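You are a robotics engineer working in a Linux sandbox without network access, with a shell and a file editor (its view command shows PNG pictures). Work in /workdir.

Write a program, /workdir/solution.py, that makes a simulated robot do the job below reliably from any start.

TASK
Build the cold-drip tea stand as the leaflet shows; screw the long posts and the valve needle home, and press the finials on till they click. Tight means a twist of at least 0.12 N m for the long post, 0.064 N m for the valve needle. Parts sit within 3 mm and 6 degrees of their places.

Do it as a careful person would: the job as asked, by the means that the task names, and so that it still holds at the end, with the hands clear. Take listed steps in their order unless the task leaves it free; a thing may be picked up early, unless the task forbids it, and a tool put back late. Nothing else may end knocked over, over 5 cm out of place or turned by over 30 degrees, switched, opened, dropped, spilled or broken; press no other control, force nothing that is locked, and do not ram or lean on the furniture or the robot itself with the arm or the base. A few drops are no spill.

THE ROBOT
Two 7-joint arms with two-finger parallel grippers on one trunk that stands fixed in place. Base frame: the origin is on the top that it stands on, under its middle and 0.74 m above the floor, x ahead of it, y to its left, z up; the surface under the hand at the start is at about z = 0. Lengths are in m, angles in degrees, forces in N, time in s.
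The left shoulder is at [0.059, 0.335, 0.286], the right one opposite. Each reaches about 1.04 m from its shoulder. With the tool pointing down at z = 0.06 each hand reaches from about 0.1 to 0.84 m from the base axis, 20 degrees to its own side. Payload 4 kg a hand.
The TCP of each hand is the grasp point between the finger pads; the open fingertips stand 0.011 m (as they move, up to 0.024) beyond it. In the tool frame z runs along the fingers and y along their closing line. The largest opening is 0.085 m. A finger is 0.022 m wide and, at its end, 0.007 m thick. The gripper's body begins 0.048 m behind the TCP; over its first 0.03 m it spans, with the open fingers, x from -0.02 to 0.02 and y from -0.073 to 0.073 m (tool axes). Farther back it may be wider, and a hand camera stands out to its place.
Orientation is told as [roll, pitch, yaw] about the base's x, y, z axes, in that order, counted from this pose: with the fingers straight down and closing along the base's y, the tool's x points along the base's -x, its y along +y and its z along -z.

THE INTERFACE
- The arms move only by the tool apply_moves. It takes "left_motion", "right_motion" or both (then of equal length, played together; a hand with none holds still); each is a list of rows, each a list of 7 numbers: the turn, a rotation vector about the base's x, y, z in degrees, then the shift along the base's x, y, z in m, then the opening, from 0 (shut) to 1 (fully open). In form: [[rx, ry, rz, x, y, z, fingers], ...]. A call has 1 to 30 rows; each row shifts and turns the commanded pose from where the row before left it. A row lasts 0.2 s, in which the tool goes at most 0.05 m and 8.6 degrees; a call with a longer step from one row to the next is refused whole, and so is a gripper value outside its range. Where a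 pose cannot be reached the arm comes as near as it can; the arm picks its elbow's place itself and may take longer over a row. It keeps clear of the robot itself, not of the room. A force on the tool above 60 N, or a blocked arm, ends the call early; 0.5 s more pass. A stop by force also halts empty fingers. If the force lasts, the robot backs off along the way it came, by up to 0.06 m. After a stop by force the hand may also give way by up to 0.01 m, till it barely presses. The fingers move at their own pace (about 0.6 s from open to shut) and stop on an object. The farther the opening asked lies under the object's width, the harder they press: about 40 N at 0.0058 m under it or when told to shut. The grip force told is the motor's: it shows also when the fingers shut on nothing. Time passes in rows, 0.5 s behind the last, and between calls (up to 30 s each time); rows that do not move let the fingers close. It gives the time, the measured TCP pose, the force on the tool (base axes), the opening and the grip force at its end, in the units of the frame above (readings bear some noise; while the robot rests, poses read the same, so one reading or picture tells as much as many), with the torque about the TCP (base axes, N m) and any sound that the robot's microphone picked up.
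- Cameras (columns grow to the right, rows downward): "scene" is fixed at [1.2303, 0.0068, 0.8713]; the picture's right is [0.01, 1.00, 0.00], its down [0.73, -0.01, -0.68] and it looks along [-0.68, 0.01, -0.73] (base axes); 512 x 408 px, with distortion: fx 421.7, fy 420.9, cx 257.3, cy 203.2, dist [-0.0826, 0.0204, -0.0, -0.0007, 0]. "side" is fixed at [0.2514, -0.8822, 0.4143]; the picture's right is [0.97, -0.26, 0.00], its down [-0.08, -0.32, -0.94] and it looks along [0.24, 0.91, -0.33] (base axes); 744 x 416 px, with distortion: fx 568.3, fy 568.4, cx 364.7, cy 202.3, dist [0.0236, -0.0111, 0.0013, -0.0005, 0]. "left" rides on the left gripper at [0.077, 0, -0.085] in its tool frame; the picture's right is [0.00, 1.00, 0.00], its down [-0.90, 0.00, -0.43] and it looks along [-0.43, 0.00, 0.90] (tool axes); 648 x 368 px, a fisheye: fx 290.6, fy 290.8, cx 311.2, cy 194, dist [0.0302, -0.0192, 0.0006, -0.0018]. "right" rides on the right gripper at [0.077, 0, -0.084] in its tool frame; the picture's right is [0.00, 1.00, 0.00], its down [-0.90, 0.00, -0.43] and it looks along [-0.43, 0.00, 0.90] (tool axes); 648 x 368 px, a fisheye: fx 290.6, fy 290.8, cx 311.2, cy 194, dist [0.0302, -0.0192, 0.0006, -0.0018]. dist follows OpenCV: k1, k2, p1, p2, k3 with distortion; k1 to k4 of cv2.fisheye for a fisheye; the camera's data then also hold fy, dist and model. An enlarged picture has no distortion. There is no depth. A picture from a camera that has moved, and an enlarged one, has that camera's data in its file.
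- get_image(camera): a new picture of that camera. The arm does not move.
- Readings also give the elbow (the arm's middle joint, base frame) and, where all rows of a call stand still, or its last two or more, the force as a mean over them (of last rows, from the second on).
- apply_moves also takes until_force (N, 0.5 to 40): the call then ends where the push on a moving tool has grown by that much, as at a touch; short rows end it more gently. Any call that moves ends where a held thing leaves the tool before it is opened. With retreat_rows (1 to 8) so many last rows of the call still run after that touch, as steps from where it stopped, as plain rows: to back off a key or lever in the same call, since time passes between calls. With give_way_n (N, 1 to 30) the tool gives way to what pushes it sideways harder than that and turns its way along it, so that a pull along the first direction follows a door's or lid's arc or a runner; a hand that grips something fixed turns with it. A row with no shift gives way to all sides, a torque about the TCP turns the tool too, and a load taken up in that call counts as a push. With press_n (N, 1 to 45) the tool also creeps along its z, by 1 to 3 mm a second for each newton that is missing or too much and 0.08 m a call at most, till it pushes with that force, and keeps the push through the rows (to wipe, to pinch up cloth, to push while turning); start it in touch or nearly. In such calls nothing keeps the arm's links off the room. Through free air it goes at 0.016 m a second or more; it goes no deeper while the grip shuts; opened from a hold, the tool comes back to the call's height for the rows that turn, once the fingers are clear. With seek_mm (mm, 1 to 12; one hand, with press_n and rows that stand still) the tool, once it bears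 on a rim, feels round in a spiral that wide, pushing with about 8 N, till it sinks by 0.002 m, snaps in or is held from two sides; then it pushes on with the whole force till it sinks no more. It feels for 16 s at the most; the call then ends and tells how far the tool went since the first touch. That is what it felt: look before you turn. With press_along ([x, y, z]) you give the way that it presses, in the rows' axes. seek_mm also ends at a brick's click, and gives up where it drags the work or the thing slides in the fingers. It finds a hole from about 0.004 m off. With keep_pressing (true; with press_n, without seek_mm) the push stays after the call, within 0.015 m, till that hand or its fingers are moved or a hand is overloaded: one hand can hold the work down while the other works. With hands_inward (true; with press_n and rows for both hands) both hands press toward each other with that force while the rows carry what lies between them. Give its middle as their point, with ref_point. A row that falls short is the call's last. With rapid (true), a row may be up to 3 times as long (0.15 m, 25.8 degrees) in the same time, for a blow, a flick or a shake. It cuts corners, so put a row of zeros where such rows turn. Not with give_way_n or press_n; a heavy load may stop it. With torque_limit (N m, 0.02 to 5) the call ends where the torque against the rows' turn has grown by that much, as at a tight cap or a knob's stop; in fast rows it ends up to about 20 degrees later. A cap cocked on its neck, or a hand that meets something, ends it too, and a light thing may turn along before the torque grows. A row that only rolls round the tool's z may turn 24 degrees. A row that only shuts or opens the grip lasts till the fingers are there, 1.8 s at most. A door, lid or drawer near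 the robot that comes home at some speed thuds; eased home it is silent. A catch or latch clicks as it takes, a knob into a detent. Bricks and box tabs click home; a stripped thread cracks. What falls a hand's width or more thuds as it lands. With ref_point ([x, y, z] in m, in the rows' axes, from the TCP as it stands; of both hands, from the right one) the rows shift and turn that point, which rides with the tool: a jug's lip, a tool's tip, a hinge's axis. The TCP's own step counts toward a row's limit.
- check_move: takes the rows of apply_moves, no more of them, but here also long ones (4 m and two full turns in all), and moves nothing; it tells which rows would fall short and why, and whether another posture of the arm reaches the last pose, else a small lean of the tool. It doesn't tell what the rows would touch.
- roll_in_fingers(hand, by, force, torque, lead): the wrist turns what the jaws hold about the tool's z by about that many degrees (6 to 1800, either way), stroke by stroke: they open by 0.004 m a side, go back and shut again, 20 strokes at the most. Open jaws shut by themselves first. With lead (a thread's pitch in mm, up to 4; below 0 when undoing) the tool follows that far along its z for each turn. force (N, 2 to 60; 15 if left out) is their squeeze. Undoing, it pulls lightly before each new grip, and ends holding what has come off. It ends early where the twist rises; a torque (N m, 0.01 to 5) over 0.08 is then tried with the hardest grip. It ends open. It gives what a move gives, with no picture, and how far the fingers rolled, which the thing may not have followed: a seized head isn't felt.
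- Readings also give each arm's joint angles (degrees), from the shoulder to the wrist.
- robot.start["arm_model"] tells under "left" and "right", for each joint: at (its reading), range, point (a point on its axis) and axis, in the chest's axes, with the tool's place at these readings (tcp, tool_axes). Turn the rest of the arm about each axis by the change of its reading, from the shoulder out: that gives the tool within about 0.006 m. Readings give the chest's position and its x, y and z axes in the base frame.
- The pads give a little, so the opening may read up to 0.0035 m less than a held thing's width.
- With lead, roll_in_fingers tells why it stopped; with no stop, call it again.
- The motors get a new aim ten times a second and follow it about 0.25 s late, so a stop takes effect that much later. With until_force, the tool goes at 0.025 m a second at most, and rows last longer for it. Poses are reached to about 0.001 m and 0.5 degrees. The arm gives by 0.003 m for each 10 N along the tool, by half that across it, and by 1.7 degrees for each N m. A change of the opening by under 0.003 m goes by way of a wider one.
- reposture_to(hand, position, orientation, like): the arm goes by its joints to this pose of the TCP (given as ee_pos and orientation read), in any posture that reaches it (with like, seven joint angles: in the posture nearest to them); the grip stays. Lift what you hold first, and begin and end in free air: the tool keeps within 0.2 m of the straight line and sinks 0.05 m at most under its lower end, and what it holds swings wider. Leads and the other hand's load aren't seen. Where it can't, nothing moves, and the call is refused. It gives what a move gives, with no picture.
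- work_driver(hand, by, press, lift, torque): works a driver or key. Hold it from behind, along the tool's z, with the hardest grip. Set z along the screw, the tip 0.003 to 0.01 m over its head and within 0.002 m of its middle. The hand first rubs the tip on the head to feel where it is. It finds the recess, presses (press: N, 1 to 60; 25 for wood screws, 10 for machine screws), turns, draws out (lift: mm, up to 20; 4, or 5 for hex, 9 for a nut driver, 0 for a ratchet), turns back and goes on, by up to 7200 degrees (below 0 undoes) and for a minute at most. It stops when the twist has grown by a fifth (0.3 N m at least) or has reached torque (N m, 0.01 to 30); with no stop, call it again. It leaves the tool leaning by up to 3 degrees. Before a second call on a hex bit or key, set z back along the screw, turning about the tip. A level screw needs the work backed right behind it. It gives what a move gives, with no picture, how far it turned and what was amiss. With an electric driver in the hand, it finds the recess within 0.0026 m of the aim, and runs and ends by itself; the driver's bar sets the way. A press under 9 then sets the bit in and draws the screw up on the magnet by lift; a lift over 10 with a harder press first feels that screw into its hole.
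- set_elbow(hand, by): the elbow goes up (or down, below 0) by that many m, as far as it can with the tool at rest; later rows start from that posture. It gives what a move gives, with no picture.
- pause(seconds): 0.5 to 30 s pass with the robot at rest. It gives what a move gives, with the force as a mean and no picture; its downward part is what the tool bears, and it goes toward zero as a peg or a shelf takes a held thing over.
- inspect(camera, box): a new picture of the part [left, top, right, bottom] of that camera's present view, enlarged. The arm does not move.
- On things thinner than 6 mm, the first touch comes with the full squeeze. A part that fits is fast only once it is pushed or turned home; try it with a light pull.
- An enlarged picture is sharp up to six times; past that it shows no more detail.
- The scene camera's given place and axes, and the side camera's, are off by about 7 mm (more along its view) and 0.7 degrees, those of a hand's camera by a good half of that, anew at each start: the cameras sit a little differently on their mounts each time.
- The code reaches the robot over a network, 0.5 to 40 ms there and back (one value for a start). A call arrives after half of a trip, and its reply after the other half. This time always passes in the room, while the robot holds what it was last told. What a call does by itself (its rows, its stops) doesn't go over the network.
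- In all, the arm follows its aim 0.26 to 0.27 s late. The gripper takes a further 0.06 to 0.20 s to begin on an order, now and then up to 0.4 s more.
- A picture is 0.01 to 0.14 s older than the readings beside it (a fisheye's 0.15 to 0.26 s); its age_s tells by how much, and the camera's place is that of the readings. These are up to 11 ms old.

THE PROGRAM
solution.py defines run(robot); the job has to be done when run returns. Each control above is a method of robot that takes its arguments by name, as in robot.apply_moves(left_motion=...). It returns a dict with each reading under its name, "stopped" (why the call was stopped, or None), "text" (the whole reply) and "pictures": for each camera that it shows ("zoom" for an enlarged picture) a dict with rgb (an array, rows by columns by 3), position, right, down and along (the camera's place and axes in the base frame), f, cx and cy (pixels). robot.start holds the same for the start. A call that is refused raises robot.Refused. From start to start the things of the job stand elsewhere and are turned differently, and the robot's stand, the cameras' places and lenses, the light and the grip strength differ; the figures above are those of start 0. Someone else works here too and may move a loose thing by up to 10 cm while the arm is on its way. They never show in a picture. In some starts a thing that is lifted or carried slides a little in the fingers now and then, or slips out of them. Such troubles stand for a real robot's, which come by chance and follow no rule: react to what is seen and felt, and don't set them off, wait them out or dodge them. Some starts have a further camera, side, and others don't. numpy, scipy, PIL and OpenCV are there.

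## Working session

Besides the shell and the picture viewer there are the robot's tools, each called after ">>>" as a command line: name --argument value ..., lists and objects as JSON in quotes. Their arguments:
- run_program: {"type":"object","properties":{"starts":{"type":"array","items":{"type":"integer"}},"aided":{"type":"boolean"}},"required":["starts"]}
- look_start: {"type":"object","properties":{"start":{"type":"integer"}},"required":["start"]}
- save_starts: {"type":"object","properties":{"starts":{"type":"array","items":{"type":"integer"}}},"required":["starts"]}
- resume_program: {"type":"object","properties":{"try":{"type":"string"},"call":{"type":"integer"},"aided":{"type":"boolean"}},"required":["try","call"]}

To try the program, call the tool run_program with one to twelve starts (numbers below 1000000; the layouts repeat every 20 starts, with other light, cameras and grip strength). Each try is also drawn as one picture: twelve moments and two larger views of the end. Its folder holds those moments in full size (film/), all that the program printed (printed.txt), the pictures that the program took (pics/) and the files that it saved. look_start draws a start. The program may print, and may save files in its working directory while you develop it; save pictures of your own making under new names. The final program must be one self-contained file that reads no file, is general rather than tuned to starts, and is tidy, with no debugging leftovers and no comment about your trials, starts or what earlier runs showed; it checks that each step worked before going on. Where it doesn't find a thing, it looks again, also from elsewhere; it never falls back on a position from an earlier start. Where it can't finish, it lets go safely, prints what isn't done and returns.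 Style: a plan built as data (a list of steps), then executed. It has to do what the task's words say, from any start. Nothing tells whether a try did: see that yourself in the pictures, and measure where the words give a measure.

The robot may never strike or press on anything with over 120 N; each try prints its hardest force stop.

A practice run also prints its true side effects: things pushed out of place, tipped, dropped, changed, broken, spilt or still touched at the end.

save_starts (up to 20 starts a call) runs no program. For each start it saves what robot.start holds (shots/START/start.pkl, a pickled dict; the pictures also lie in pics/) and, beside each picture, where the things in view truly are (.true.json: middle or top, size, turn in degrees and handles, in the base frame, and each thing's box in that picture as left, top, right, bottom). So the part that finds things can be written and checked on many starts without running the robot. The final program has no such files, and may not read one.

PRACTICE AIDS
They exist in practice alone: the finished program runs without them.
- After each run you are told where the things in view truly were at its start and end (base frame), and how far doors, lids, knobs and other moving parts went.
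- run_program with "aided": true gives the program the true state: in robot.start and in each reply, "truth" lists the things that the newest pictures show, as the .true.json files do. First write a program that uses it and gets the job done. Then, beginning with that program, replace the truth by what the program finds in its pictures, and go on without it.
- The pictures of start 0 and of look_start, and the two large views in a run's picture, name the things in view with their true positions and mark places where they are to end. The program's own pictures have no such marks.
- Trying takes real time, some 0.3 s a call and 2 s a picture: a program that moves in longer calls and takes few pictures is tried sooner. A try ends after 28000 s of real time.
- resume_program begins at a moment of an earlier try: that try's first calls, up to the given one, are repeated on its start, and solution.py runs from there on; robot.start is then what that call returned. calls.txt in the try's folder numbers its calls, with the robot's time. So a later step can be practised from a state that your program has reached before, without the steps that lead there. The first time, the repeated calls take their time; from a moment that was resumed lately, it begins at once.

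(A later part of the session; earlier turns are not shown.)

```bash
cd /workdir; cat src/m9_build.py; cat dev/t54.py
```

```text
# ---------------------------------------------------------------- building

@dataclass(frozen=True)
class Step:
    """One part and how it is fitted; lengths are in mm, from the middle of the plinth's foot."""
    part: str
    on: str = None  # the part that gives it its place
    x: float = 0  # where its foot ends: along the plinth
    z: float = 0  # and above it
    rise: float = 20  # how far above that it is clear of the stand
    depth: float = 0  # how far it slides on or in
    thread: float = 0  # how far it is then screwed in, at 1 mm a turn
    twist: float = 0  # the twist (N m) that it is screwed to
    click: bool = False
    play: bool = False  # whether it can be nudged sideways in its seat

    @property
    def seat(self):
        return shift(self.x * MM, 0, self.z * MM)


SIDES = (POST_X, -POST_X)
PLAN = [
    Step("plinth"),
    *(Step("long post", "plinth", x, 16, rise=25, depth=7, thread=4, twist=0.17) for x in SIDES),
    Step("coaster", "plinth", 0, 16, rise=20, depth=3, play=True),
    Step("beaker", "coaster", 0, 28, rise=18, play=True),
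    Step("shelf", "long post", 0, 116, rise=34, depth=20),
    Step("dripper", "shelf", 0, 102, rise=46, depth=24, play=True),
    Step("strainer", "dripper", 0, 116, rise=50, depth=36, play=True),
    Step("spreader", "strainer", 0, 155, rise=22, depth=6, play=True),
    *(Step("short post", "long post", x, 126, rise=25, depth=10) for x in SIDES),
    Step("shelf", "short post", 0, 196, rise=32, depth=17),
    *(Step("finial", "short post", x, 206, rise=22, depth=7, click=True) for x in SIDES),
    Step("tank", "shelf", 0, 197, rise=42, depth=9, play=True),
    Step("needle", "tank", 0, 210, rise=77, depth=10, thread=3, twist=0.09, play=True),
    Step("lid", "tank", 0, 266, rise=46, depth=6, play=True),
]
FRAME = ("plinth", "long post", "shelf", "short post")
ATTEMPTS = 7
STROKE, WRIST_RANGE = 208, 140
LOOSE, OVER_SEAT, SEATED, THREADED, FAST = range(5)


@dataclass
class Job:
    """How far a step has come."""
    step: Step
    stage: int = LOOSE
    arm: Arm = None
    part: Thing = None
    misses: int = 0  # insertions that failed with the present grasp
    turned: float = 0
    stand_checked: bool = False

    @property
    def in_hand(self):
        return bool(self.arm and self.arm.load)


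class Builder(Handler):
    """Carries out the steps of the plan."""

    def __init__(self, robot):
        super().__init__(robot)
        self.done, self.job = [], None

    def carry_out(self, step):
        """Does one step, trying again where something goes wrong; returns whether it is done."""
        self.job = Job(step)
        for _ in range(ATTEMPTS):
            try:
                if not self.loose:
                    self.get_bearings([each.part for each in PLAN])
                self.free_hands(self.job)
                part = self.fit(self.job) if step.on else self.lay_plinth()
            except Trouble as trouble:
                print(f"{step.part}: {trouble}")
            else:
                self.loose.remove(part)
                self.built.append(Thing(step.part, part.pose, margin=0.0))
                self.done.append(step)
                return True
        return False

    def free_hands(self, job):
        """Sets down a part that is held in a way that is of no use."""
        for arm in self.arms:
            if arm.load and (arm is not job.arm or job.misses > 1 and job.step.part != "needle"):
                job.stage, job.arm = LOOSE, None
                self.put_back(arm)

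    def finish(self):
        """Lets go of what is still held and takes both hands clear."""
        for arm in sorted(self.arms, key=lambda arm: not arm.load):
            try:
                if arm.load and self.job.stage >= SEATED:
                    arm.let_go()
                    arm.rise_to(arm.aim[2, 3] + STANDOFF)
                elif arm.load:
                    self.put_back(arm)
                self.park(arm)
            except Trouble as trouble:
                print(f"{arm.hand} hand: {trouble}")

    def lay_plinth(self):
        """Sees to it that the plinth lies where the stand can be built on it."""
        def effort(place):
            """How hard it is to reach the screws of a stand at that place."""
            tools = [place @ s.seat @ shift(z=SHAPES[s.part].height + 0.015) @ DOWN for s in PLAN if s.thread]
            return max(min(arm.model.strain(tool) for arm in self.arms) for tool in tools)

        for _ in range(8):
            plinth, = self.candidates("plinth")
            if effort(plinth.pose) > 1.1:
                self.slide(plinth, effort)
                continue
            self.kept_free = []
            plinth.known = any([self.calibrate_on(arm, plinth, NEAR_STATIONS)
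                                for arm in sorted(self.arms, key=Arm.is_home)])
            if plinth.known:
                return plinth
        raise Trouble("it does not lie within reach")

    def fit(self, job):
        """Takes a step on from where it stands; returns the fitted part."""
        step = job.step
        if job.stage == LOOSE and job.part and not job.part.score:
            self.look_for_lost(job)
        if job.stage == LOOSE and not job.in_hand:
            self.fetch(job)
        if job.stage < SEATED and job.in_hand:
            self.insert(job)
        if job.stage < FAST and (step.thread or step.click):
            if not job.in_hand or step.thread and angle(job.arm.tool[:3, 2], -UP) > 4:
                self.check_fit(job)
                self.grip_from_above(job)
            if step.thread:
                self.screw_home(job)
            else:
                self.click_home(job)
        self.check_fit(job)
        return job.part

    def look_for_lost(self, job):
        """Looks over the table for the part; if it is not there, it may have fallen onto its seat."""
        self.take_stock()
        for part in self.loose:
            if part.name == job.step.part and not part.score:
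                job.arm, job.part, job.stage = min(self.arms, key=Arm.is_home), part, OVER_SEAT

    def seats(self, step):
        """The poses in which the step's part may be put on the stand."""
        return spun([(0.0, moved(self.built[0].pose @ step.seat, UP * step.thread * MM))], step.part)

    def fetch(self, job):
        """Takes the step's part in a hand that can fit it, setting it down another way first where need be."""
        step, job.misses, job.turned = job.step, 0, 0
        seats, rise = self.seats(step), (step.rise + step.thread) * MM
        tilts = UPRIGHT_TILTS + STEEP_TILTS * (step.part == "needle")
        for _ in range(8):
            parts = self.candidates(step.part)
            parts = [job.part] if job.part in parts else parts
            choice = ((step.thread and self.choose_grasp(parts, (0,), seats, rise))
                      or self.choose_grasp(parts, tilts, seats, rise))
            if not choice:
                job.arm = None
                self.reposition(parts[0])
                continue
            job.arm, job.part, _ = choice
            if self.pick(*choice):
                return
        raise Trouble("no grasp suits it")

    def grip_from_above(self, job):
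        """Takes hold of the part where it sits, with the hand upright."""
        choice = self.choose_grasp([job.part], (0,), self.seats(job.step), job.step.rise * MM)
        if not choice or not self.take_hold(*choice):
            raise Trouble("no hand gets hold of it from above")
        job.arm, job.stage = choice[0], max(job.stage, SEATED)

    def joined(self, things):
        """Some of the built parts as one thing, at the plinth's pose."""
        frame = self.built[0].pose
        return Thing("stand", frame, Assembly([(t.shape, inverse(frame) @ t.pose) for t in things]))

    def fit_built(self, things, views, screens, sigma, reach=0.0, yaw=0.0):
        """Lays some of the built parts on the pictures; the fit's place tells how they have to be moved."""
        frame, shape = self.built[0].pose, self.joined(things).shape
        screens = screens + [(t.shape, t.pose) for t in self.built if t not in things and reach < 0.05]
        place = frame @ turn("z", yaw)
        if reach:
            place = best_shift(shape, views, place, np.eye(3), reach, screens, steps=max(8, int(reach / 0.005)))
        fit = fit_pose(shape, views, place, sigma, screens=screens,
                       spreads=[s for s in (3, 2, 1.5, 1, 0.6, 0.4) if s < 1.6 * sigma[0]])
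        return fit._replace(place=standing([*fit.place[:2, 3], MAT_TOP], heading(fit.place)) @ inverse(frame))

    def search_built(self, things, views, screens, reach, yaw):
        """The same where they may have been shifted by up to reach and turned by up to yaw."""
        fits = (self.fit_built(things, views, screens, [3, 3, 0.3, 0, 0, 3], reach, degrees)
                for degrees in range(-yaw, yaw + 1, 5))
        return max(fits, key=lambda fit: fit.evidence)

    def move_stand(self, motion):
        for thing in self.built:
            thing.pose = motion @ thing.pose

    def measure_stand(self, job, view, screens):
        """Brings the place of all that is built up to date, and looks for it anew if it is not seen there."""
        frame = [t for t in self.built if t.name in FRAME]
        fit = self.fit_built(frame, [view], screens, [1.5, 1.5, 0.3, 0, 0, 0.4])
        if fit.quality < 0.7:
            wider = self.search_built(frame, [view], screens, 0.02, 10)
            fit = wider if wider.quality > max(fit.quality + 0.15, 0.55) else fit
        if fit.quality > 0.4:
            self.move_stand(fit.place)
        elif not job.stand_checked:
            job.stand_checked = True
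            views = self.views(job.arm, self.built[0].middle, 0.25, [(0.5, 0), (0.5, 80)], job.arm.azimuth)
            if views:
                fit = self.search_built(self.built, views, [], 0.12, 30)
                if fit.quality > 0.5:
                    self.move_stand(fit.place)
            raise Trouble("the stand was not seen in its place")

    def measure_seat(self, job, view, place):
        """Where the job's part, now at place, has to go; measured on the parts that it goes on."""
        step, screens = job.step, [(job.part.shape, place)]
        self.measure_stand(job, view, screens)
        plinth, offsets = self.built[0].pose, []
        hosts = [(thing, done) for thing, done in zip(self.built[1:], self.done[1:])
                 if thing.name == step.on and (done.x == step.x or step.part == "shelf")]
        for thing, done in hosts[-2 if step.part == "shelf" else -1:]:
            motion, quality, _ = self.fit_built([thing], [view], screens, [0.7, 0.7, 0.2, 0, 0, 0.2])
            offsets.append(((motion if quality > 0.35 else np.eye(4)) @ thing.pose - plinth @ done.seat)[:3, 3])
        offset = np.mean(offsets, 0) * [1, 1, 0] if offsets else 0
        return moved(plinth @ step.seat, offset + UP * step.thread * MM * (job.stage < FAST))

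    def insert(self, job):
        """Puts the load on its seat, or on the start of its thread, and keeps hold of it."""
        arm, step, rise = job.arm, job.step, job.step.rise * MM
        job.misses += 1
        _, view = self.hover(arm, self.seats(step), rise)
        place = arm.tool @ arm.held
        seat = self.measure_seat(job, view, place)
        if step.part == "shelf":
            target = seat @ turn("z", 180 * (seat[:3, 0] @ place[:3, 0] < 0))
        else:
            target = upright(place, seat[:3, 3])
        tool = target @ inverse(arm.held)
        arm.creep(moved(tool, UP * rise))
        job.stage, job.part.pose, arm.aim = OVER_SEAT, target, arm.tool
        if not arm.home_in(moved(tool, UP * (step.depth + 5) * MM), moved(tool, -UP * 0.004), step=0.002):
            arm.creep(moved(tool, -UP * 0.008), step=0.002)

        def within(millimetres):
            return (step.click and arm.clicked) or arm.tool[2, 3] - tool[2, 3] < millimetres * MM

        allowed = np.clip(0.3 * step.depth, 2, 3) if step.depth else 6
        if not within(allowed):
            arm.press(8)
        if not within(allowed) and arm.press(10, seek_mm=4):
            allowed = max(allowed, min(step.depth - 2, 5))
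        if not within(allowed):
            arm.rise_to(tool[2, 3] + rise)
            raise Trouble("it does not go in")
        if step.play:
            arm.centre_load((seat + self.built[0].pose)[:3, 3] / 2)
        job.stage, job.misses = SEATED, 0

    def room_to_turn(self, arm, part, centred):
        """The least and the most degrees by which the hand can turn from the pose centred."""
        room, cloud = self.room(arm, without=part), tool_cloud(part.width + 0.012)

        def free(degrees):
            return room.crowding([centred @ turn("z", degrees)], cloud) < np.inf

        return [max(itertools.takewhile(free, range(0, 300 * way, 8 * way)), key=abs, default=0) for way in (-1, 1)]

    def screw_home(self, job):
        """Turns the part stroke by stroke, pressing it down, till it stops twice in a row at the step's twist."""
        arm, step = job.arm, job.step
        foot = (arm.tool @ arm.held)[:3, 3]
        centred = upright(arm.tool @ DOWN, [*foot[:2], arm.tool[2, 3]]) @ DOWN
        least, most = self.room_to_turn(arm, job.part, centred)
        job.stage, at, stopped, limit = THREADED, 0, False, job.turned + (step.thread + 2) * 360
        while job.turned < limit:
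            middle = at - arm.roll
            low, high = max(least, middle - WRIST_RANGE), min(most, middle + WRIST_RANGE)
            span = min(high - low, STROKE)
            if span < 40:
                raise Trouble("there is no room to turn it")
            first = np.clip(middle - span / 2, low, high - span)
            arm.let_go()
            turns = np.linspace(at, first, int(abs(at - first) / 22) + 2)[1:]
            arm.travel([centred @ turn("z", degrees) for degrees in turns], rapid=True)
            if not arm.grip(job.part):
                raise Trouble("the fingers did not close on it")
            force = np.clip(10 + 8 * (job.turned / 360 - step.thread - 0.5), 10, 24)
            degrees, tight = arm.twist(span, 3 if stopped else 8, force, step.twist)
            at, job.turned = first + degrees, job.turned + degrees
            if tight and stopped and degrees < 30:
                if job.turned < 360:
                    raise Trouble("it jams")
                job.stage = FAST
                return
            stopped = tight
        raise Trouble("it does not get tight")

    def click_home(self, job):
        """Presses the part harder and harder till it has clicked; if none is heard, tries it with a light pull."""
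        arm = job.arm
        for force in (12, 25, 40):
            if not arm.clicked:
                arm.press(force)
        if not arm.clicked:
            arm.press(1)
            if not arm.creep(moved(arm.aim, UP * job.step.rise * MM), force=6, step=0.002):
                job.stage, job.misses = OVER_SEAT, 2
                raise Trouble("it does not click")
        job.stage = FAST

    def check_fit(self, job):
        """Takes the hand away and looks whether the part sits in its place; where in doubt, from more sides."""
        arm, step, part, shape = job.arm, job.step, job.part, job.part.shape
        if arm.load:
            arm.let_go()
        part.pose, part.score = self.seats(step)[0][1], 1.0
        top = apply(part.pose, UP * shape.height)
        arm.rise_to(top[2] + 0.07)
        views = self.views(arm, top, 0.11, [(0.16, 0)], arm.azimuth) or [arm.look(top, 0.11)]
        seat, screens = self.measure_seat(job, views[0], part.pose), [(t.shape, t.pose) for t in self.built]

        def sits(place):
            screwed_in = np.clip(seat[2, 3] - place[2, 3], 0, step.thread * MM * (job.stage == THREADED))
            return distance(moved(place, UP * screwed_in), seat) < 3 * MM and angle(place[:3, 2], UP) < 6

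        fit = fit_pose(shape, views, seat, [2, 2, 1, 3, 3, 1], screens=screens)
        if job.stage < SEATED or certainty(shape, views, fit) < SURE or not sits(fit.place):
            views += self.views(arm, top, 0.11, [(0.2, 70), (0.2, -70)], arm.azimuth)
            raised = moved(seat, UP * max(step.depth, 3) * MM / 2)
            starts = [seat, moved(seat, UP * step.depth * MM),
                      *(tipped(shape, raised, axis, lean) for axis in "xy" for lean in (12, -12))]
            fit = max((fit_pose(shape, views, start, [3, 3, 3, 6, 6, 2], screens=screens) for start in starts),
                      key=lambda fit: fit.quality + 0.15 * sits(fit.place))
        sure = certainty(shape, views, fit)
        fitted = sure > SURE and sits(fit.place)
        felt = {SEATED: 0.25 < sure <= SURE, THREADED: sure > 0.25, FAST: True}.get(job.stage)
        if fitted or felt:
            part.pose = moved(seat, (fit.place - seat)[:3, 3] * [1, 1, 0] * fitted)
            return
        job.stage, part.pose, part.known = LOOSE, fit.place, True
        if sure <= SURE:
            self.study(part, self.joined(self.built), STAND_STATIONS)
        raise Trouble("it does not sit in its place")


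def run(robot):
    builder = Builder(robot)
    for number, step in enumerate(PLAN):
        if not builder.carry_out(step):
            print("Not done:", ", ".join(each.part for each in PLAN[number:]))
            break
    else:
        print("The stand is built.")
    builder.finish()
# study + hunt on logged studies: run:n[:other name]
exec(open('/workdir/dev/t51.py').read().split("if __name__")[0])
def setup(a):
    run,n,*other=a.split(':'); run=run if '_' in run else '024_start'+run
    name,vs,things,built,T,onstand,spot=case(run,int(n)); table=table_of(run)
    if not vs: return None
    d=vs[-1].d; leaflet=[Thing(n,p) for n,p in d['things'] if n=='leaflet']
    line=[l for l in open(f'runs/{run}/log.txt') if ' look ' in l and int(l[1:5])==vs[0].n][0]
    mid=np.array([float(x) for x in re.search(r'look \w+ \[(.*?)\]',line)[1].split()])*MM; reach=max(.04,int(re.search(r' r(\d+)',line)[1])*MM-.04)
    things=[x for x in things if x in built or not (x.name==name and (np.linalg.norm(x.middle-mid)<0.003 or onstand and np.linalg.norm(x.pose[:3,3]-spot)<.002))]
    name=other[0] if other else name
    s=Search(vs,table,mid[:2]-reach,mid[:2]+reach,.002,built)
    for x in leaflet+things: s.claim(x)
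    T=[t for v in vs for t in (v.d['truth']['things'] if isinstance(v.d['truth'],dict) else v.d['truth']) if NAMES.get(t['name'])==name and np.linalg.norm(np.array(t['centre'])-mid)<.2]
    return name,s,[*table.things,*leaflet,*things],T
def show(name,r,T):
    if r.place is None: return 'none'
    c=apply(r.place,SHAPES[name].middle); t=min(T,key=lambda t:np.linalg.norm(c-t['centre'])) if T else None
    return f"s{r.score:.2f} T{angle(r.place[:3,2],UP):.0f}"+(f"/{t['tilt']} e{np.linalg.norm(c-t['centre'])*1000:.1f}" if t else f' {c.round(3)}')
if sys.argv[0].endswith('t54.py'):
  ims=[]
  for a in sys.argv[1:]:
    name,s,solids,T=setup(a); t0=time.time(); r0=s.study(name); t1=time.time(); r=Hunt(s,name,solids).find()
    import resource
    print(a,name,'| study',show(name,r0,T),f'{t1-t0:.0f}s | hunt',show(name,r,T),f'{time.time()-t1:.0f}s',resource.getrusage(0).ru_maxrss//1024,flush=True)
    if r.place is not None: ims+=[crop(v,apply(r.place,SHAPES[name].middle),SHAPES[name].reach*1.5,[(SHAPES[name],r.place)]) for v in (s.views*3)[:3]]
  grid(ims,6,300,os.environ.get('OUT','pics/sv.png'))
```

```bash
cd /workdir; cat src/m8_handle.py
```

```text
# ---------------------------------------------------------------- handling parts

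UPRIGHT_TILTS = (0, 10, -10, 20, -20, 30, -30)
STEEP_TILTS = (40, -40, 50, -50, 60, -60, 70, -70)
LYING_TILTS = (50, -50, 70, -70, 90, -90, 110, -110, 135, -135)
SET_DOWN_RISE = 0.04
SLIDE_MARGIN = 0.022
GRASP_SLACK = 2 * MM  # how far a real grasp may differ from the planned one


def ways_to_lie(part):
    """The axes with which the part may be set down, each with the hand's leans from the part's axis."""
    lying = [(turn("y", tilt), LYING_TILTS) for tilt in (90, -90) if part.tilt > 45]
    return [(np.eye(4), UPRIGHT_TILTS + STEEP_TILTS), *lying]


def hovers(tool, rise):
    """Poses above a seat, (cost, pose); those aside from it let the camera see past the held part."""
    back = -unit(tool[:3, 0] * [1, 1, 0])
    return [(cost, moved(tool, UP * rise + back * aside)) for cost, aside in ((0, 0.04), (0.5, 0.02), (1.2, 0))]


def upright(place, position):
    """The pose at that position, turned the least so that its z is vertical."""
    lean = unit(np.cross(place[:3, 2], UP)) * np.radians(angle(place[:3, 2], UP))
    return nudged(place, np.r_[position - place[:3, 3], lean])


def spun(targets, name):
    """The targets, (cost, pose), in all turns about the vertical that make no difference to the part."""
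    return [(cost, place @ turn("z", spin)) for cost, place in targets
            for spin in range(0, 360, 360 if place[2, 2] < 0.9 else 180 if name in OBLONG else 15)]


class Handler(Bench):
    """Picks parts up, carries them and sets them down."""

    def placings(self, arm, room, part, held, targets, rise):
        """Yields (cost, (tool pose, hover pose)) with which the arm could put the part on one of the targets."""
        hands = np.concatenate([tool_cloud(part.width), tool_cloud(part.width + 0.012)])
        loaded = tool_cloud(part.width, part.shape, held) + [0, 0, 0, 3 * MM]
        tools = [(cost, place @ inverse(held)) for cost, place in targets]
        tools = [(cost + arm.model.strain(tool) + min(arm.model.strain(moved(tool, UP * STANDOFF)), 4) / 2, tool)
                 for cost, tool in tools]
        options = [(cost + extra + arm.model.strain(hover), (tool, hover))
                   for cost, tool in tools if cost < np.inf for extra, hover in hovers(tool, rise)]
        return cheapest(options, lambda o: room.crowding([o[0], moved(o[0], UP * rise / 2)], hands),
                        lambda o: room.crowding([moved(o[0], UP * rise), o[1]], loaded))

    def way_to_place(self, arm, room, joints, start, part, held, targets, rise, accept=None):
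        """The way on which the arm can carry the part from start to above a target, and the tool's pose there."""
        cloud = tool_cloud(part.width, part.shape, held)
        best = itertools.islice(self.placings(arm, room, part, held, targets, rise), 24)
        best = sorted(best, key=lambda b: b[0] + np.linalg.norm(turn_between(start, b[1][0])) / 300)
        for _, (tool, hover) in best[:10]:
            route = room.route(arm.model, joints, start, hover, cloud, column(tool, rise), accept)
            if route:
                return route[0], tool
        return None

    def way_for_load(self, arm, targets, rise):
        """The same for what the arm holds now."""
        return self.way_to_place(arm, self.room(arm, slack=GRASP_SLACK), arm.joints, arm.aim, arm.load, arm.held,
                                 targets, rise, arm.can_follow)

    def choose_grasp(self, parts, tilts, targets, rise):
        """The best (arm, part, grasp) for taking one of the parts to one of the targets, or None."""
        rooms = {(arm, part): self.room(arm, without=part) for arm in self.arms for part in parts}
        options, placing_costs, dead_ends = [], {}, Counter()
        for part in parts if targets else ():
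            for cost, grasp in grasps(part, tilts, targets[0][1][2, :3], self.table):
                options += [(cost + arm.model.strain(grasp.tool) + arm.model.strain(moved(grasp.tool, UP * STANDOFF))
                             + np.linalg.norm(turn_between(arm.aim, grasp.tool)) / 300 + 0.3 * arm.is_home(),
                             (arm, part, grasp))
                            for arm in self.arms]

        def picking(option):
            arm, part, grasp = option
            cloud, poses = tool_cloud(grasp.opening), column(grasp.tool, STANDOFF)
            if dead_ends[arm, grasp.tilt] > 3:
                return np.inf
            if min(part.shape.gap(apply(inverse(part.pose) @ p, cloud[:, :3])).min() for p in poses) < 0:
                return np.inf
            return rooms[arm, part].crowding(poses, cloud)

        def placing(option):
            arm, part, grasp = option
            key = (arm, grasp.tilt, *np.round(grasp.held[:3, 3] / 0.002))
            if key not in placing_costs:
                best = self.placings(arm, rooms[arm, part], part, grasp.held, targets, rise)
                placing_costs[key] = next(best, (np.inf,))[0]
            return placing_costs[key]

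        def leads_there(arm, part, grasp, joints, start):
            above, down = moved(grasp.tool, UP * STANDOFF), column(grasp.tool, STANDOFF)
            route = self.room(arm).route(arm.model, joints, start, above, tool_cloud(grasp.opening), down + down[::-1])
            return route and self.way_to_place(arm, rooms[arm, part], route[1], above, part, grasp.held, targets, rise)

        for _, (arm, part, grasp) in itertools.islice(cheapest(options, placing, picking), 24):
            if leads_there(arm, part, grasp, arm.joints, arm.aim):
                return arm, part, grasp
            if not arm.is_home() and leads_there(arm, part, grasp, arm.HOME_JOINTS, arm.home):
                return arm, part, replace(grasp, from_home=True)
            dead_ends[arm, grasp.tilt] += 1
        return None

    def take_hold(self, arm, part, grasp):
        """Closes the fingers on the part; returns False where a closer look calls for another grasp."""
        self.make_way_for(arm)
        if grasp.from_home:
            self.park(arm)
        arm.opening, spin = grasp.opening, inverse(part.pose) @ grasp.place
        if not self.move(arm, moved(grasp.tool, UP * STANDOFF), column(grasp.tool, STANDOFF)):
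            self.park(arm)
            raise Trouble("there is no way to it")
        if not self.confirm(arm, part):
            return False
        tool = part.pose @ spin @ inverse(grasp.held)
        if self.room(arm, without=part).crowding(column(tool, STANDOFF), tool_cloud(grasp.opening)) == np.inf:
            return False
        arm.clicked = False
        if arm.home_in(moved(tool, UP * 0.04), tool) and arm.tool[2, 3] > tool[2, 3] + 2.5 * MM:
            self.back_off(arm, part)
            raise Trouble("the fingers met something")
        if not arm.grip(part):
            arm.rise_to(tool[2, 3] + STANDOFF)
            part.known = False
            raise Trouble("the fingers did not close on it")
        arm.held = inverse(arm.tool) @ part.pose @ spin
        arm.held[1, 3] -= apply(arm.held, part.waist)[1]
        return True

    def back_off(self, arm, part):
        """After the fingers met something on their way to the part: notes a low peg, and finds all near it anew."""
        for side in (-1, 1):
            tip = apply(arm.tool, [0, side * (arm.width / 2 + 4 * MM), fingertip(arm.width)])
            if tip[2] < MAT_TOP + 0.016:
                self.fixtures.append(Thing("peg", shift(*tip) @ shift(z=-0.012), margin=0.0))
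        arm.rise_to(arm.aim[2, 3] + STANDOFF)
        self.park(arm)
        for thing in self.near(part, 0.2):
            thing.lose()
        self.take_stock()

    def pick(self, arm, part, grasp):
        """Takes the part and lifts it; returns False where a closer look calls for another grasp."""
        if not self.take_hold(arm, part, grasp):
            return False
        if part.name == "shelf" and 1.5 * MAT_TOP < part.pose[2, 3] < 3 * MAT_TOP:
            self.fixtures.append(Thing("rails", moved(part.pose, -UP * 0.01), part.shape, margin=0.0))
        elif part.name == "long post" and part.tilt < 10 and part.pose[2, 3] < 2 * MAT_TOP:
            self.fixtures.append(Thing("peg", part.pose))
        clear = moved(arm.aim, UP * (0.012 + max(MAT_TOP - apply(part.pose, part.shape.hull)[:, 2].min(), 0)))
        inward = self.room_inward(arm, clear)
        arm.travel(glide(arm.aim, clear, 0.004)
                   + glide_through([clear, moved(clear, inward), moved(arm.aim, inward + UP * STANDOFF)], 0.02))
        return True

    def room_inward(self, arm, start):
        """A shift that takes the load in from the table's edge, as far as it is free to rise from there."""
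        room, cloud = self.room(arm), arm.cloud()
        way, length = self.table.off_the_brink(arm.load.middle[:2])

        def is_free(offset):
            poses = column(moved(start, offset), STANDOFF)[::-1]
            return (room.crowding(poses, cloud + [0, 0, 0, 4 * MM]) < np.inf and arm.model.trace(arm.joints, poses)
                    and room.crowding(column(poses[-1], 0.2), cloud + [0, 0, 0, 0.018]) < np.inf)

        return [np.zeros(3), *itertools.takewhile(is_free, np.outer(np.arange(0.01, length, 0.01), way))][-1]

    def hover(self, arm, targets, rise):
        """Carries the load near one of the targets and measures it there; returns that target and the picture."""
        shape = arm.load.shape
        for _ in range(2):
            held, way = arm.held, self.way_for_load(arm, targets, rise)
            if not way:
                self.park(arm)
                way = self.way_for_load(arm, targets, rise)
            if not way:
                raise Trouble("there is no way to its place")
            arm.travel(way[0])
            target = way[1] @ held
            view = arm.look(apply(target, shape.middle) + UP * rise / 2, max(0.11, shape.reach + 0.02))
            self.measure_load(arm, view)
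            if distance(held, arm.held) < 0.005 and angle(held[:3, 2], arm.held[:3, 2]) < 5:
                break
        return target, view

    def measure_load(self, arm, view):
        """Measures how the load sits in the fingers, where it may have slid down or swung."""
        shape, believed, across = arm.load.shape, arm.tool @ arm.held, arm.tool[:3, 1]
        pads = arm.tool @ shift(z=fingertip(arm.width) - 0.012)
        whole = edges_in_view(view, shape, believed).distinct_length().sum() + 0.04

        def trial(swing, slide, doubt):
            """The best fit after that swing and up to that slide, and how much speaks for it."""
            start = moved(pads @ turn("y", swing) @ inverse(pads) @ believed, -UP * slide / 2)
            start = best_shift(shape, [view], start, (UP * slide / 0.036, across / 8), 0.018)
            fit = fit_pose(shape, [view], start, [1, 1, 2 if slide else 1, 0.7, 3 if swing else 1, 0.5],
                           pads, spreads=(2, 1.5, 1, 0.6, 0.4))
            aside = apply(fit.place - start, arm.load.waist)[:2]
            return fit.evidence / whole - doubt - np.sum((aside / 0.006) ** 2), fit

        trials = [trial(0, 0, 0)]
        if trials[0][0] < 0.35:
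            trials += [trial(0, 0.012, 0.08), trial(0, 0.036, 0.1)]
        if max(merit for merit, _ in trials) < 0.22 and shape.reach > 0.02:
            trials += [trial(swing * way, 0.036, 0.2) for swing in (6, 12, 19, 27, 36, 46, 58) for way in (1, -1)]
        _, fit = max(trials, key=lambda trial: trial[0])
        if fit.quality > 0.45:
            arm.held = inverse(arm.tool) @ fit.place

    def set_down(self, arm, targets):
        """Sets the load down on one of the targets on the mat."""
        part = arm.load
        target, _ = self.hover(arm, targets, SET_DOWN_RISE)
        tool = target @ inverse(arm.held)
        arm.creep(moved(tool, UP * SET_DOWN_RISE))
        part.pose = settled(part.shape, moved(target, self.lower(arm, tool) - tool[:3, 3]), MAT_TOP)
        part.known = part.stands_plainly

    def lower(self, arm, tool):
        """Lowers the load till it rests, about where the hand is at that pose; returns where the hand let go."""
        weight = max(-arm.force[2], 0)
        if not arm.creep(moved(tool, UP * 0.008)):
            arm.creep(moved(tool, -UP * 0.012), force=weight + 3, step=0.002)
        position = arm.tool[:3, 3]
        arm.let_go()
        arm.rise_to(position[2] + STANDOFF)
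        return position

    def put_back(self, arm):
        """Sets the load down on the mat in whatever way its grasp allows, or else where it was taken from."""
        part, above = arm.load, moved(arm.gripped_at, UP * STANDOFF)
        for lie, _ in ways_to_lie(part):
            spots = spun(self.free_spots(part, lie), part.name)
            if self.way_for_load(arm, spots, SET_DOWN_RISE):
                return self.set_down(arm, spots)
        if distance(arm.aim, arm.gripped_at) > STANDOFF and not self.move(arm, above):
            raise Trouble("there is no place to set it down")
        part.pose, part.known = arm.gripped_at @ arm.held, False
        self.lower(arm, arm.gripped_at)

    def reposition(self, part):
        """Moves the part to where it is easier to take; if it has proved to be hemmed in, a neighbour instead."""
        neighbours = self.near(part, 0.09)[1:] if part.hemmed_in else []
        part.hemmed_in = not any(self.move_part(each) for each in (part, *neighbours))
        if part.hemmed_in:
            for arm in self.arms:
                self.park(arm)
            part.known = False
            raise Trouble("no hand can take it")

    def move_part(self, part):
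        """Sets the part down in the middle of the mat: upright, or else on its side, ready to be stood up.

        Returns whether there is a grasp for that.
        """
        room = self.room(self.arms[0], without=part)

        def can_be_raised(place):
            if distance(place, part.pose) < 0.04 and angle(place[:3, 2], part.pose[:3, 2]) < 25:
                return False
            return any(min(arm.model.strain(grasp.tool) + arm.model.strain(moved(grasp.tool, UP * STANDOFF))
                           for arm in self.arms) < 3
                       and room.crowding(column(grasp.tool, STANDOFF), tool_cloud(grasp.opening) + [0, 0, 0, MM]) < 9
                       for _, grasp in grasps(Thing(part.name, place), (50, -50, 60), UP, self.table))

        for lie, tilts in ways_to_lie(part):
            spots = spun(self.free_spots(part, lie, None if lie[2, 2] > 0.9 else can_be_raised), part.name)
            choice = self.choose_grasp([part], tilts, spots, SET_DOWN_RISE)
            if choice:
                if self.pick(*choice):
                    self.set_down(choice[0], spots)
                return True
        return False

    def slide_way(self, part, effort):
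        """The best place to slide the part to, by the effort of working there, and the parts that lie in its way."""
        hull, others = part.shape.hull, [thing for thing in self.things() if thing is not part]
        cloud = np.c_[hull, np.full(len(hull), SLIDE_MARGIN)]
        under = at_height(cells(hull.min(0)[:2], hull.max(0)[:2], 0.004), 0.0)

        def in_the_way(goal):
            return [t for t in others if Room([t]).crowding(glide(part.pose, goal, 0.015), cloud) == np.inf]

        def blocked(goal):
            swept = np.array([apply(p, under)[..., :2] for p in glide(part.pose, goal, 0.03)])
            return 0 if np.all(self.table.is_bare(swept) | (self.table.inset(swept) < 0.01)) else np.inf

        def clearing(goal):
            return sum(0.3 if thing in self.loose else np.inf for thing in in_the_way(goal))

        goals = [moved(part.pose, [*offset, 0]) for offset in cells((-0.3, -0.3), (0.3, 0.3), 0.015).reshape(-1, 2)]
        goals = [goal for goal in goals if self.table.inset(apply(goal, hull)[:, :2]).min() > 0]
        options = [(effort(goal) + 2 * distance(goal, part.pose), goal) for goal in goals]
        for _, goal in cheapest(options, blocked, clearing):
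            return goal, in_the_way(goal)
        raise Trouble("there is no room to slide it")

    def slide(self, part, effort):
        """Slides the plinth over the mat, by its ring, to where the effort is low; or first clears its way."""
        goal, blockers = self.slide_way(part, effort)
        if blockers:
            self.kept_free = [Thing(part.name, p, margin=SLIDE_MARGIN) for p in glide(part.pose, goal)]
            if blockers[0].known:
                return self.reposition(blockers[0])
            return self.study(blockers[0])
        choices = (self.choose_grasp([part], (tilt, -tilt), [(0.0, goal)], SET_DOWN_RISE) for tilt in (0, 5, 10))
        choice = next(filter(None, choices), None)
        if not choice:
            raise Trouble("no hand can take it")
        if self.take_hold(*choice):
            arm, offset = choice[0], (goal - part.pose)[:3, 3]
            arm.creep(moved(arm.tool, UP * MM), moved(arm.tool, offset + UP * MM), force=15)
            offset = (arm.tool - arm.gripped_at)[:3, 3] * [1, 1, 0]
            part.pose = moved(part.pose, offset)
            self.lower(arm, moved(arm.gripped_at, offset))
```

```bash
cd /workdir; cat src/m3_vision.py; cat dev/t51.py | head -40; cat dev/drops.py; cat dev/ed.py
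```

```text
# ---------------------------------------------------------------- pictures

# Mean and spread of log(red / green), log(blue / green) and log brightness, all relative to the mat.
COLOURS = {
    "mat": ((0.0, 0.0, -0.1), (0.02, 0.035, 0.3)),
    "table": ((0.19, -0.32, 0.2), (0.02, 0.03, 0.25)),
    "floor": ((0.24, -0.55, -0.4), (0.03, 0.06, 0.25)),
    "white": ((0.13, -0.18, 0.15), (0.025, 0.04, 0.3)),
    "paper": ((0.17, -0.225, 0.33), (0.015, 0.02, 0.2)),
    "black": ((0.13, -0.15, -1.0), (0.03, 0.04, 0.45)),
    "steel": ((0.08, -0.14, -0.55), (0.06, 0.1, 0.25)),
    "glass": ((0.05, -0.14, -0.05), (0.03, 0.05, 0.2)),
    "wood": ((0.36, -0.52, 0.15), (0.04, 0.07, 0.25)),
    "glossy wood": ((0.26, -0.31, 0.42), (0.04, 0.08, 0.15)),
    "shaded wood": ((0.35, -0.37, -0.4), (0.07, 0.13, 0.2)),
    "dark wood": ((0.3, -0.22, -0.9), (0.08, 0.1, 0.3)),
    "brass": ((0.36, -1.05, -0.45), (0.07, 0.22, 0.45)),
    "green": ((-0.33, -0.53, -0.7), (0.12, 0.1, 0.45)),
    "leaves": ((-0.06, -0.5, -0.5), (0.07, 0.1, 0.3)),
    "red": ((1.05, -0.24, -0.3), (0.28, 0.07, 0.4)),
    "orange": ((0.75, -0.95, 0.0), (0.15, 0.22, 0.3)),
}


def log_colour(rgb):
    log = np.log(rgb + 8.0)
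    return np.stack([log[..., 0] - log[..., 1], log[..., 2] - log[..., 1], log.mean(-1)], -1)


def mat_colour(views):
    """The colour of the mat, which is the large blue area in the views."""
    seen = np.concatenate([log_colour(v.image[::4, ::4])[v.clear[::2, ::2] > 0] for v in views])
    seen = seen[seen[:, 2] > np.median(seen[:, 2]) - 0.5]
    blueness = seen[:, 1] - seen[:, 0]
    return np.median(seen[blueness > np.percentile(blueness, 96) - 0.08], 0)


@dataclass
class Camera:
    """What is learnt about a hand's camera: how it sits on its mount, and how it sees the mat."""
    mount: np.ndarray = field(default_factory=lambda: np.eye(4))
    mat_colour: np.ndarray = None
    sightings: list = field(default_factory=list)  # views of the plinth, with its pose in them


def camera_pose(picture):
    axes = np.stack([picture[k] for k in ("right", "down", "along")], 1)
    return pose(Rotation.from_matrix(axes).as_matrix(), picture["position"])


class View:
    """An enlarged picture from a hand's camera, taken with the tool at this pose and opening.

    Maps of what its pixels show have half its size.
    """

    def __init__(self, picture, camera, tool, width):
        self.camera, self.tool, self.width = camera, tool, width
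        self.focal, self.centre = picture["f"], np.array([picture["cx"], picture["cy"]])
        self.given = camera_pose(picture)
        self.image = cv2.GaussianBlur(np.ascontiguousarray(picture["rgb"], np.uint8), (0, 0), 0.8)
        self.mask_hand()

    @property
    def pose(self):
        return self.given @ self.camera.mount

    @property
    def eye(self):
        return self.pose[:3, 3]

    def mask_hand(self):
        """Marks the pixels that show the room, rather than the picture's border or the hand."""
        self.clear = np.zeros(self.image[::2, ::2].shape[:2], np.uint8)
        self.clear[2:-2, 2:-2] = 1
        for block in hand_blocks(self.width)[:7]:
            self.paint(self.clear, apply(self.tool, block), 0, int(self.focal / 100) + 1)

    def paint(self, mask, points, value, border):
        """Fills the outline of the points in a map."""
        hull = cv2.convexHull(np.round(np.clip(self.project(points) / 2, -3000, 3000)).astype(np.int32))
        cv2.fillConvexPoly(mask, hull, value)
        cv2.polylines(mask, [hull], True, value, border)

    def project(self, points, camera=None):
        """Where points of the base frame lie in the picture."""
        p = apply(inverse(self.pose if camera is None else camera), points)
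        return p[..., :2] / np.maximum(p[..., 2:], 0.01) * self.focal + self.centre

    def read(self, values, uv):
        """A map's values at the picture's pixels uv."""
        at = np.clip(uv / 2 + 0.5, 0, np.array(values.shape[::-1]) - 1).astype(int)
        return values[at[..., 1], at[..., 0]]

    def lay_flat(self, values, grid, z):
        """A map's values at the points of a grid at the height z."""
        corner, step = grid[0, 0], grid[1, 1] - grid[0, 0]
        plane = np.array([[0, step[0], corner[0]], [step[1], 0, corner[1]], [0, 0, z], [0, 0, 1]])
        lens = np.array([[self.focal, 0, self.centre[0]], [0, self.focal, self.centre[1]], [0, 0, 2]])
        return cv2.warpPerspective(values, lens @ inverse(self.pose)[:3] @ plane, grid.shape[1::-1],
                                   flags=cv2.INTER_NEAREST | cv2.WARP_INVERSE_MAP)

    @cached_property
    def colours(self):
        """For each of the COLOURS, a map of how likely each pixel shows it (0 to 255)."""
        seen = log_colour(cv2.pyrDown(np.float32(self.image))) - np.float32(self.camera.mat_colour)
        odds = {name: np.exp(-0.5 * np.sum(((seen - np.float32(mean)) / np.float32(spread)) ** 2, -1))
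                / np.sqrt(np.prod(spread), dtype=np.float32) for name, (mean, spread) in COLOURS.items()}
        total = sum(odds.values()) + 0.2
        return {name: cv2.GaussianBlur(np.uint8(255 * value / total), (3, 3), 0.5) for name, value in odds.items()}

    def likeness(self, colours):
        return sum(np.float32(self.colours[name]) for name in colours) * self.clear / 255

    def shows(self, uv):
        return self.read(self.clear, uv) > 0

    def frames(self, shape, place):
        """Whether it shows most of a shape at that place."""
        return np.mean(self.shows(self.project(apply(place, shape.point)))) > 0.6

    def shows_points(self, points, uv):
        """Whether it shows the points, which lie at the pixels uv; the fingers cannot hide what lies between them."""
        framed = np.all((uv > 4) & (uv < np.array(self.image.shape[1::-1]) - 4), -1)
        between = np.abs((points - self.tool[:3, 3]) @ self.tool[:3, 1]) < self.width / 2 - MM
        return self.shows(uv) | framed & between

    def sample(self, uv):
        uv = np.float32(uv)
        return np.float32(cv2.remap(self.image, uv[..., 0], uv[..., 1], cv2.INTER_LINEAR, None, cv2.BORDER_REPLICATE))


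@dataclass
class Edges:
    """The edge points of a shape that a view shows, and where and how clearly they were found in it."""
    view: View
    point: np.ndarray  # in the shape's frame
    pixel: np.ndarray
    across: np.ndarray
    metres: np.ndarray  # a pixel's size there
    length: np.ndarray  # of the edge that the point stands for, as it is seen
    strength: np.ndarray = None

    def errors(self, place, camera=None):
        uv = self.view.project(apply(place, self.point), camera)
        return np.sum((uv - self.pixel) * self.across, 1) * self.metres

    def distinct_length(self):
        """The lengths, shared out where several edges run together in the picture."""
        size = 5 * MM
        cell = np.round(self.pixel * self.metres.sum() / max(len(self.metres), 1) / size) @ [1, 10000]
        cell = np.unique(cell, return_inverse=True)[1]
        return self.length * np.minimum(1, 1.1 * size / np.bincount(cell, self.length)[cell])


class Fit(NamedTuple):
    """A pose laid on pictures, the share of the shape's edges that were found, and the length of all of them."""
    place: np.ndarray
    quality: float
    length: float

    @property
    def evidence(self):
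        """Edges that are found speak for the pose, and those that are missing against it."""
        return self.length * (self.quality - 0.35)


def edges_in_view(view, shape, place, screens=()):
    """The edges that the shape would show at that place, behind the screens (shape, pose)."""
    index = shape.visible_edges(apply(inverse(place), view.eye))
    points = apply(place, shape.point[index])
    uv = view.project(points)
    along = view.project(points + shape.tangent[index] @ place[:3, :3].T) - uv
    metres = (points - view.eye) @ view.pose[:3, 2] / view.focal
    length = np.linalg.norm(along, axis=1) * metres
    keep = view.shows_points(points, uv) & (length > 0.2 * np.linalg.norm(shape.tangent[index], axis=1))
    for other, other_place in screens:
        back = inverse(other_place)
        keep[keep] = ~other.blocks(apply(back, points[keep]), apply(back, view.eye))
    across = unit(along[keep])[:, ::-1] * [1, -1]
    return Edges(view, shape.point[index[keep]], uv[keep], across, metres[keep], length[keep], np.zeros(keep.sum()))


def match_edges(view, shape, place, spread, screens=()):
    """Looks across each edge of the shape, about spread metres far, for an edge in the picture that runs alike."""
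    edges = edges_in_view(view, shape, place, screens)
    if not len(edges.point):
        return edges
    sigma = max(spread / np.median(edges.metres), 1.0)
    step = max(0.5, sigma / 12)
    offsets = np.arange(-int(2.5 * sigma / step) - 3, int(2.5 * sigma / step) + 4) * step
    line = edges.pixel[:, None] + edges.across[:, None] * offsets[:, None]
    aside = (edges.across[:, ::-1] * [1, -1])[:, None] * 1.5
    left, middle, right = (view.sample(line + k * aside) for k in (-1, 0, 1))
    colours = (left + middle + right) / 3
    slope = np.linalg.norm(colours[:, 2:] - colours[:, :-2], axis=2) / (2 * step)
    slope -= np.linalg.norm(left - right, axis=2)[:, 1:-1] / 3
    slope /= 40 + colours[:, 1:-1].mean(2)
    peak = (slope[:, 1:-1] > slope[:, :-2]) & (slope[:, 1:-1] >= slope[:, 2:])
    merit = peak * np.minimum(slope[:, 1:-1], 0.15) * np.exp(-0.5 * (offsets[2:-2] / sigma) ** 2)
    best, row = merit.argmax(1) + 1, np.arange(len(line))
    a, b, c = slope[row, best - 1], slope[row, best], slope[row, best + 1]
    offset = offsets[best + 1] + step * np.clip(0.5 * (a - c) / (a - 2 * b + c - 1e-9), -0.5, 0.5)
    edges.pixel = edges.pixel + edges.across * offset[:, None]
    edges.strength = np.clip((b - 0.01) / 0.04, 0, 1) * (merit.max(1) > 0)
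    return edges


def edge_contrast(shape, views, place, shifts, width, most, screens=()):
    """For each shift of the pose: the mean contrast across the shape's edges, from width inside to width outside."""
    merit = np.zeros(len(shifts))
    for view in views:
        edges = edges_in_view(view, shape, place, screens)
        if len(edges.point):
            points = apply(place, edges.point[::2])[:, None] + shifts
            uv = view.project(points)
            half = max(width / np.median(edges.metres), 1.0) * edges.across[::2, None]
            a, b = view.sample(uv + half), view.sample(uv - half)
            contrast = np.linalg.norm(a - b, axis=2) / (40 + (a + b).mean(2) / 2)
            merit += np.average(np.minimum(contrast, most) * view.shows_points(points, uv), 0, edges.length[::2])
    return merit


def best_shift(shape, views, place, axes, reach, screens=(), steps=8):
    """The pose shifted along two axes, by up to reach, to where the pictures have most of the shape's edges."""
    span = np.linspace(-reach, reach, 2 * steps + 1)
    shifts = (span[:, None, None] * axes[0] + span[:, None] * axes[1]).reshape(-1, 3)
    merit = edge_contrast(shape, views, place, shifts, 0.6 * reach / steps, 0.3, screens)
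    return moved(place, shifts[np.argmax(merit * (1 - 0.05 * np.linalg.norm(shifts, axis=1) / reach))])


def robust_step(errors, strength, count, spread, prior=None):
    """One Gauss-Newton step; errors(step) and prior(step) give residuals, the latter in sigmas."""
    probes = np.eye(count) * 1e-5
    now = errors(np.zeros(count))
    slopes = np.stack([errors(p) - now for p in probes], 1) / 1e-5
    weight = strength / (1 + (now / (0.6 * spread)) ** 2) ** 2 / (2 * spread) ** 2
    normal, pull = slopes.T @ (slopes * weight[:, None]), slopes.T @ (weight * now)
    if prior:
        off = prior(np.zeros(count))
        bend = np.stack([prior(p) - off for p in probes], 1) / 1e-5
        normal, pull = normal + bend.T @ bend, pull + bend.T @ off
    return -np.linalg.solve(normal + np.eye(count) * 1e2, pull)


def fit_pose(shape, views, start, sigma, frame=None, spreads=(3, 2, 1.5, 1, 0.6, 0.4), screens=(), slack=0.6 * MM):
    """Lays the shape on the pictures' edges.

    sigma tells how far it may shift (mm) and turn (degrees) from start, along the axes of frame.
    """
    frame = pose(None, apply(start, shape.middle)) if frame is None else frame
    scale = np.maximum(sigma, 1e-3) * np.repeat([MM, np.pi / 180], 3)
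    local, state = inverse(frame) @ start, np.zeros(6)

    def placed(step):
        return frame @ nudged(np.eye(4), state + step) @ local

    for spread in spreads:
        matches = [match_edges(view, shape, placed(0), spread * MM, screens) for view in views]
        strength = np.concatenate([m.strength for m in matches])
        if len(strength) < 8:
            return Fit(start, 0.0, 0.0)

        def errors(step):
            return np.concatenate([m.errors(placed(step)) for m in matches])

        for _ in range(2):
            state = state + robust_step(errors, strength, 6, spread * MM, lambda step: (state + step) / scale)
    limit = np.concatenate([np.maximum(slack, 0.9 * m.metres) for m in matches])
    length, found = np.concatenate([m.distinct_length() for m in matches]), np.abs(errors(0)) < limit
    return Fit(placed(0), np.average(np.minimum(2 * strength, 1) * found, weights=length), length.sum())


def calibrate(camera, views, plinth):
    """Finds the camera's seat on its mount from these and earlier views of the plinth.

    Returns the plinth's pose, or None if the views do not show it there.
    """
    sightings, before = [*camera.sightings, (views, plinth)], camera.mount
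    scale = np.repeat([5 * MM, np.radians(0.5)], 3)
    state = np.r_[before[:3, 3], np.radians(turn_between(np.eye(4), before)), np.zeros(3 * len(sightings))]

    def placed(step):
        """The mount, and the plinth's pose in each sighting."""
        mount, shifts = (state + step)[:6], (state + step)[6:].reshape(-1, 3)
        return nudged(np.eye(4), mount), [nudged(place, [x, y, 0, 0, 0, yaw])
                                          for (_, place), (x, y, yaw) in zip(sightings, shifts)]

    def errors(step):
        mount, places = placed(step)
        return np.concatenate([m.errors(places[k], m.view.given @ mount) for k, m in matches])

    for spread in (6, 5, 4, 3, 2, 1.5, 1, 0.7, 0.5, 0.4, 0.3)[3 * bool(camera.sightings):]:
        camera.mount, places = placed(0)
        matches = [(k, match_edges(view, SHAPES["plinth"], places[k], spread * MM))
                   for k, (seen, _) in enumerate(sightings) for view in seen]
        strength = np.concatenate([m.strength for _, m in matches])
        for _ in range(2):
            state += robust_step(errors, strength, len(state), spread * MM, lambda step: (state + step)[:6] / scale)
    camera.mount, places = placed(0)
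    if fit_pose(SHAPES["plinth"], views, places[-1], np.zeros(6), spreads=(0.4,)).quality < 0.45:
        camera.mount = before
        return None
    camera.sightings.append((views, places[-1]))
    return places[-1]
# on-stand / hard studies from logs: run:n (n = call number at which the study ended) 
exec(open('/workdir/dev/t27.py').read().split("S=studies")[0])
import re
def case(run,n_start):
    lines=open(f'runs/{run}/log.txt').read().split('\n')
    k=next(i for i,l in enumerate(lines) if '> study' in l and int(l[1:5])==n_start)
    name=re.search(r'> study ([a-z ]+)\(',lines[k]).group(1)
    j=next(i for i in range(k,len(lines)) if '< study' in lines[i]); n_end=int(lines[j][1:5])
    V=run_views(run); vs=[load_view(run,V[n]) for n in V if n_start<n<=n_end]; d=vs[-1].d
    things=[Thing(n,p) for n,p in d['things'] if n in GRIPS]; built=things[len(things)-d['built']:] if d['built'] else []
    T=[t for v in vs for t in (v.d['truth']['things'] if isinstance(v.d['truth'],dict) else v.d['truth']) if NAMES.get(t['name'])==name]
    spot=np.array([float(x) for x in re.search(r'\(([-0-9.,]+) ',lines[k]).group(1).split(',')])/1000
    return name,vs,things,built,T,'stand(' in lines[k],spot
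if __name__=='__main__' and sys.argv[0].endswith('t51.py'):
  ims=[]
  for a in sys.argv[1:]:
    run,n=a.split(':'); run=run if '_' in run else '024_start'+run
    name,vs,things,built,T,onstand,spot=case(run,int(n))
    mid=built[0].pose[:2,3]; region=(mid-.17,mid+.17,.002)
    s=Search(vs,table_of(run),*region,built)
    for x in things:
        if x.name!=name or x in built: s.claim(x)
    out=[]
    for lab,s in [('table',s)]+[(t.name,Search(vs,Ledge.on(t),*region,built)) for t in built if t.shape.radius>.025]:
        t0=time.time(); maps=s.maps(name)
        G=s.guesses(name,maps,12,40)
        print(a,name,lab,'guesses',[(tuple((g[0]*1000).round()),round(angle(g[2][:3,2],UP))) for g in G][:8])
        r=s.study(name); out.append(r)
        print('    ',f's{r.score:.2f}',r.score and (apply(r.place,SHAPES[name].middle).round(4),round(angle(r.place[:3,2],UP))),f'{time.time()-t0:.1f}s',flush=True)
    print('   truth',{(tuple(t['centre']),t['tilt']) for t in T})
# dev only: lets go of a part on its way, to try the recovery
DROP = dict(rng=None, at=None, done=set())
_hover0 = Builder.hover
def hover_d(s, arm, targets, rise):
    if DROP["rng"] is None:
        seed = int(abs(sum(arm.robot.start["left_joint angles"])) * 10 + arm.robot.start["pictures"]["scene"]["rgb"][::7, ::7].sum())
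        DROP["rng"] = rng = np.random.default_rng(seed)
        odds = {"plinth": 0, "tank": 0, "needle": 0.7, "lid": 0.45, "long post": 0.14, "shelf": 0.16, "short post": 0.12, "finial": 0.12}
        DROP["steps"] = {k: rng.uniform(float(CFG.get("FROM", 0.15)), 1.05) for k, st in enumerate(PLAN) if rng.random() < odds.get(st.part, 0.22)}
        log("DROPS", [(k, PLAN[k].part, round(f, 2)) for k, f in DROP["steps"].items()])
    k = len(s.done)
    if k in DROP["steps"] and k not in DROP["done"] and arm.load.name == PLAN[k].part:
        DROP["done"].add(k); DROP["at"] = DROP["steps"][k]
    return _hover0(s, arm, targets, rise)
Builder.hover = hover_d
_travel0 = Arm.travel
def travel_d(s, path, **o):
    f, DROP["at"] = DROP["at"], None
    if f is None or not s.load: return _travel0(s, path, **o)
    n = min(max(1, int(f * len(path))), 26)
    path = (list(path) + [path[-1]] * 4)[:n + 2]
    m = s.motion(path)
    for row in m[s.hand + "_motion"][n:]: row[6] = min((s.load.width + 0.02) / WIDEST, 1)
    load, s.load = s.load, None
    s.read(s.call("apply_moves", **m)); s.aim = s.tool
    s.opening = 0.0; s.follow([s.aim] * 2)
    log("DROPPED", load.name, round(f, 2), P(s.tool))
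    load.lose(); raise Trouble("it was let fall")
Arm.travel = travel_d
def sub(f,a,b,n=1):
    f=f if '/' in f else [g for g in __import__('glob').glob('/workdir/src/'+f+'_*.py')][0]
    s=open(f).read(); assert s.count(a)>=1,(f,a); assert n==0 or s.count(a)==1,('twice',f,a); open(f,'w').write(s.replace(a,b))
```

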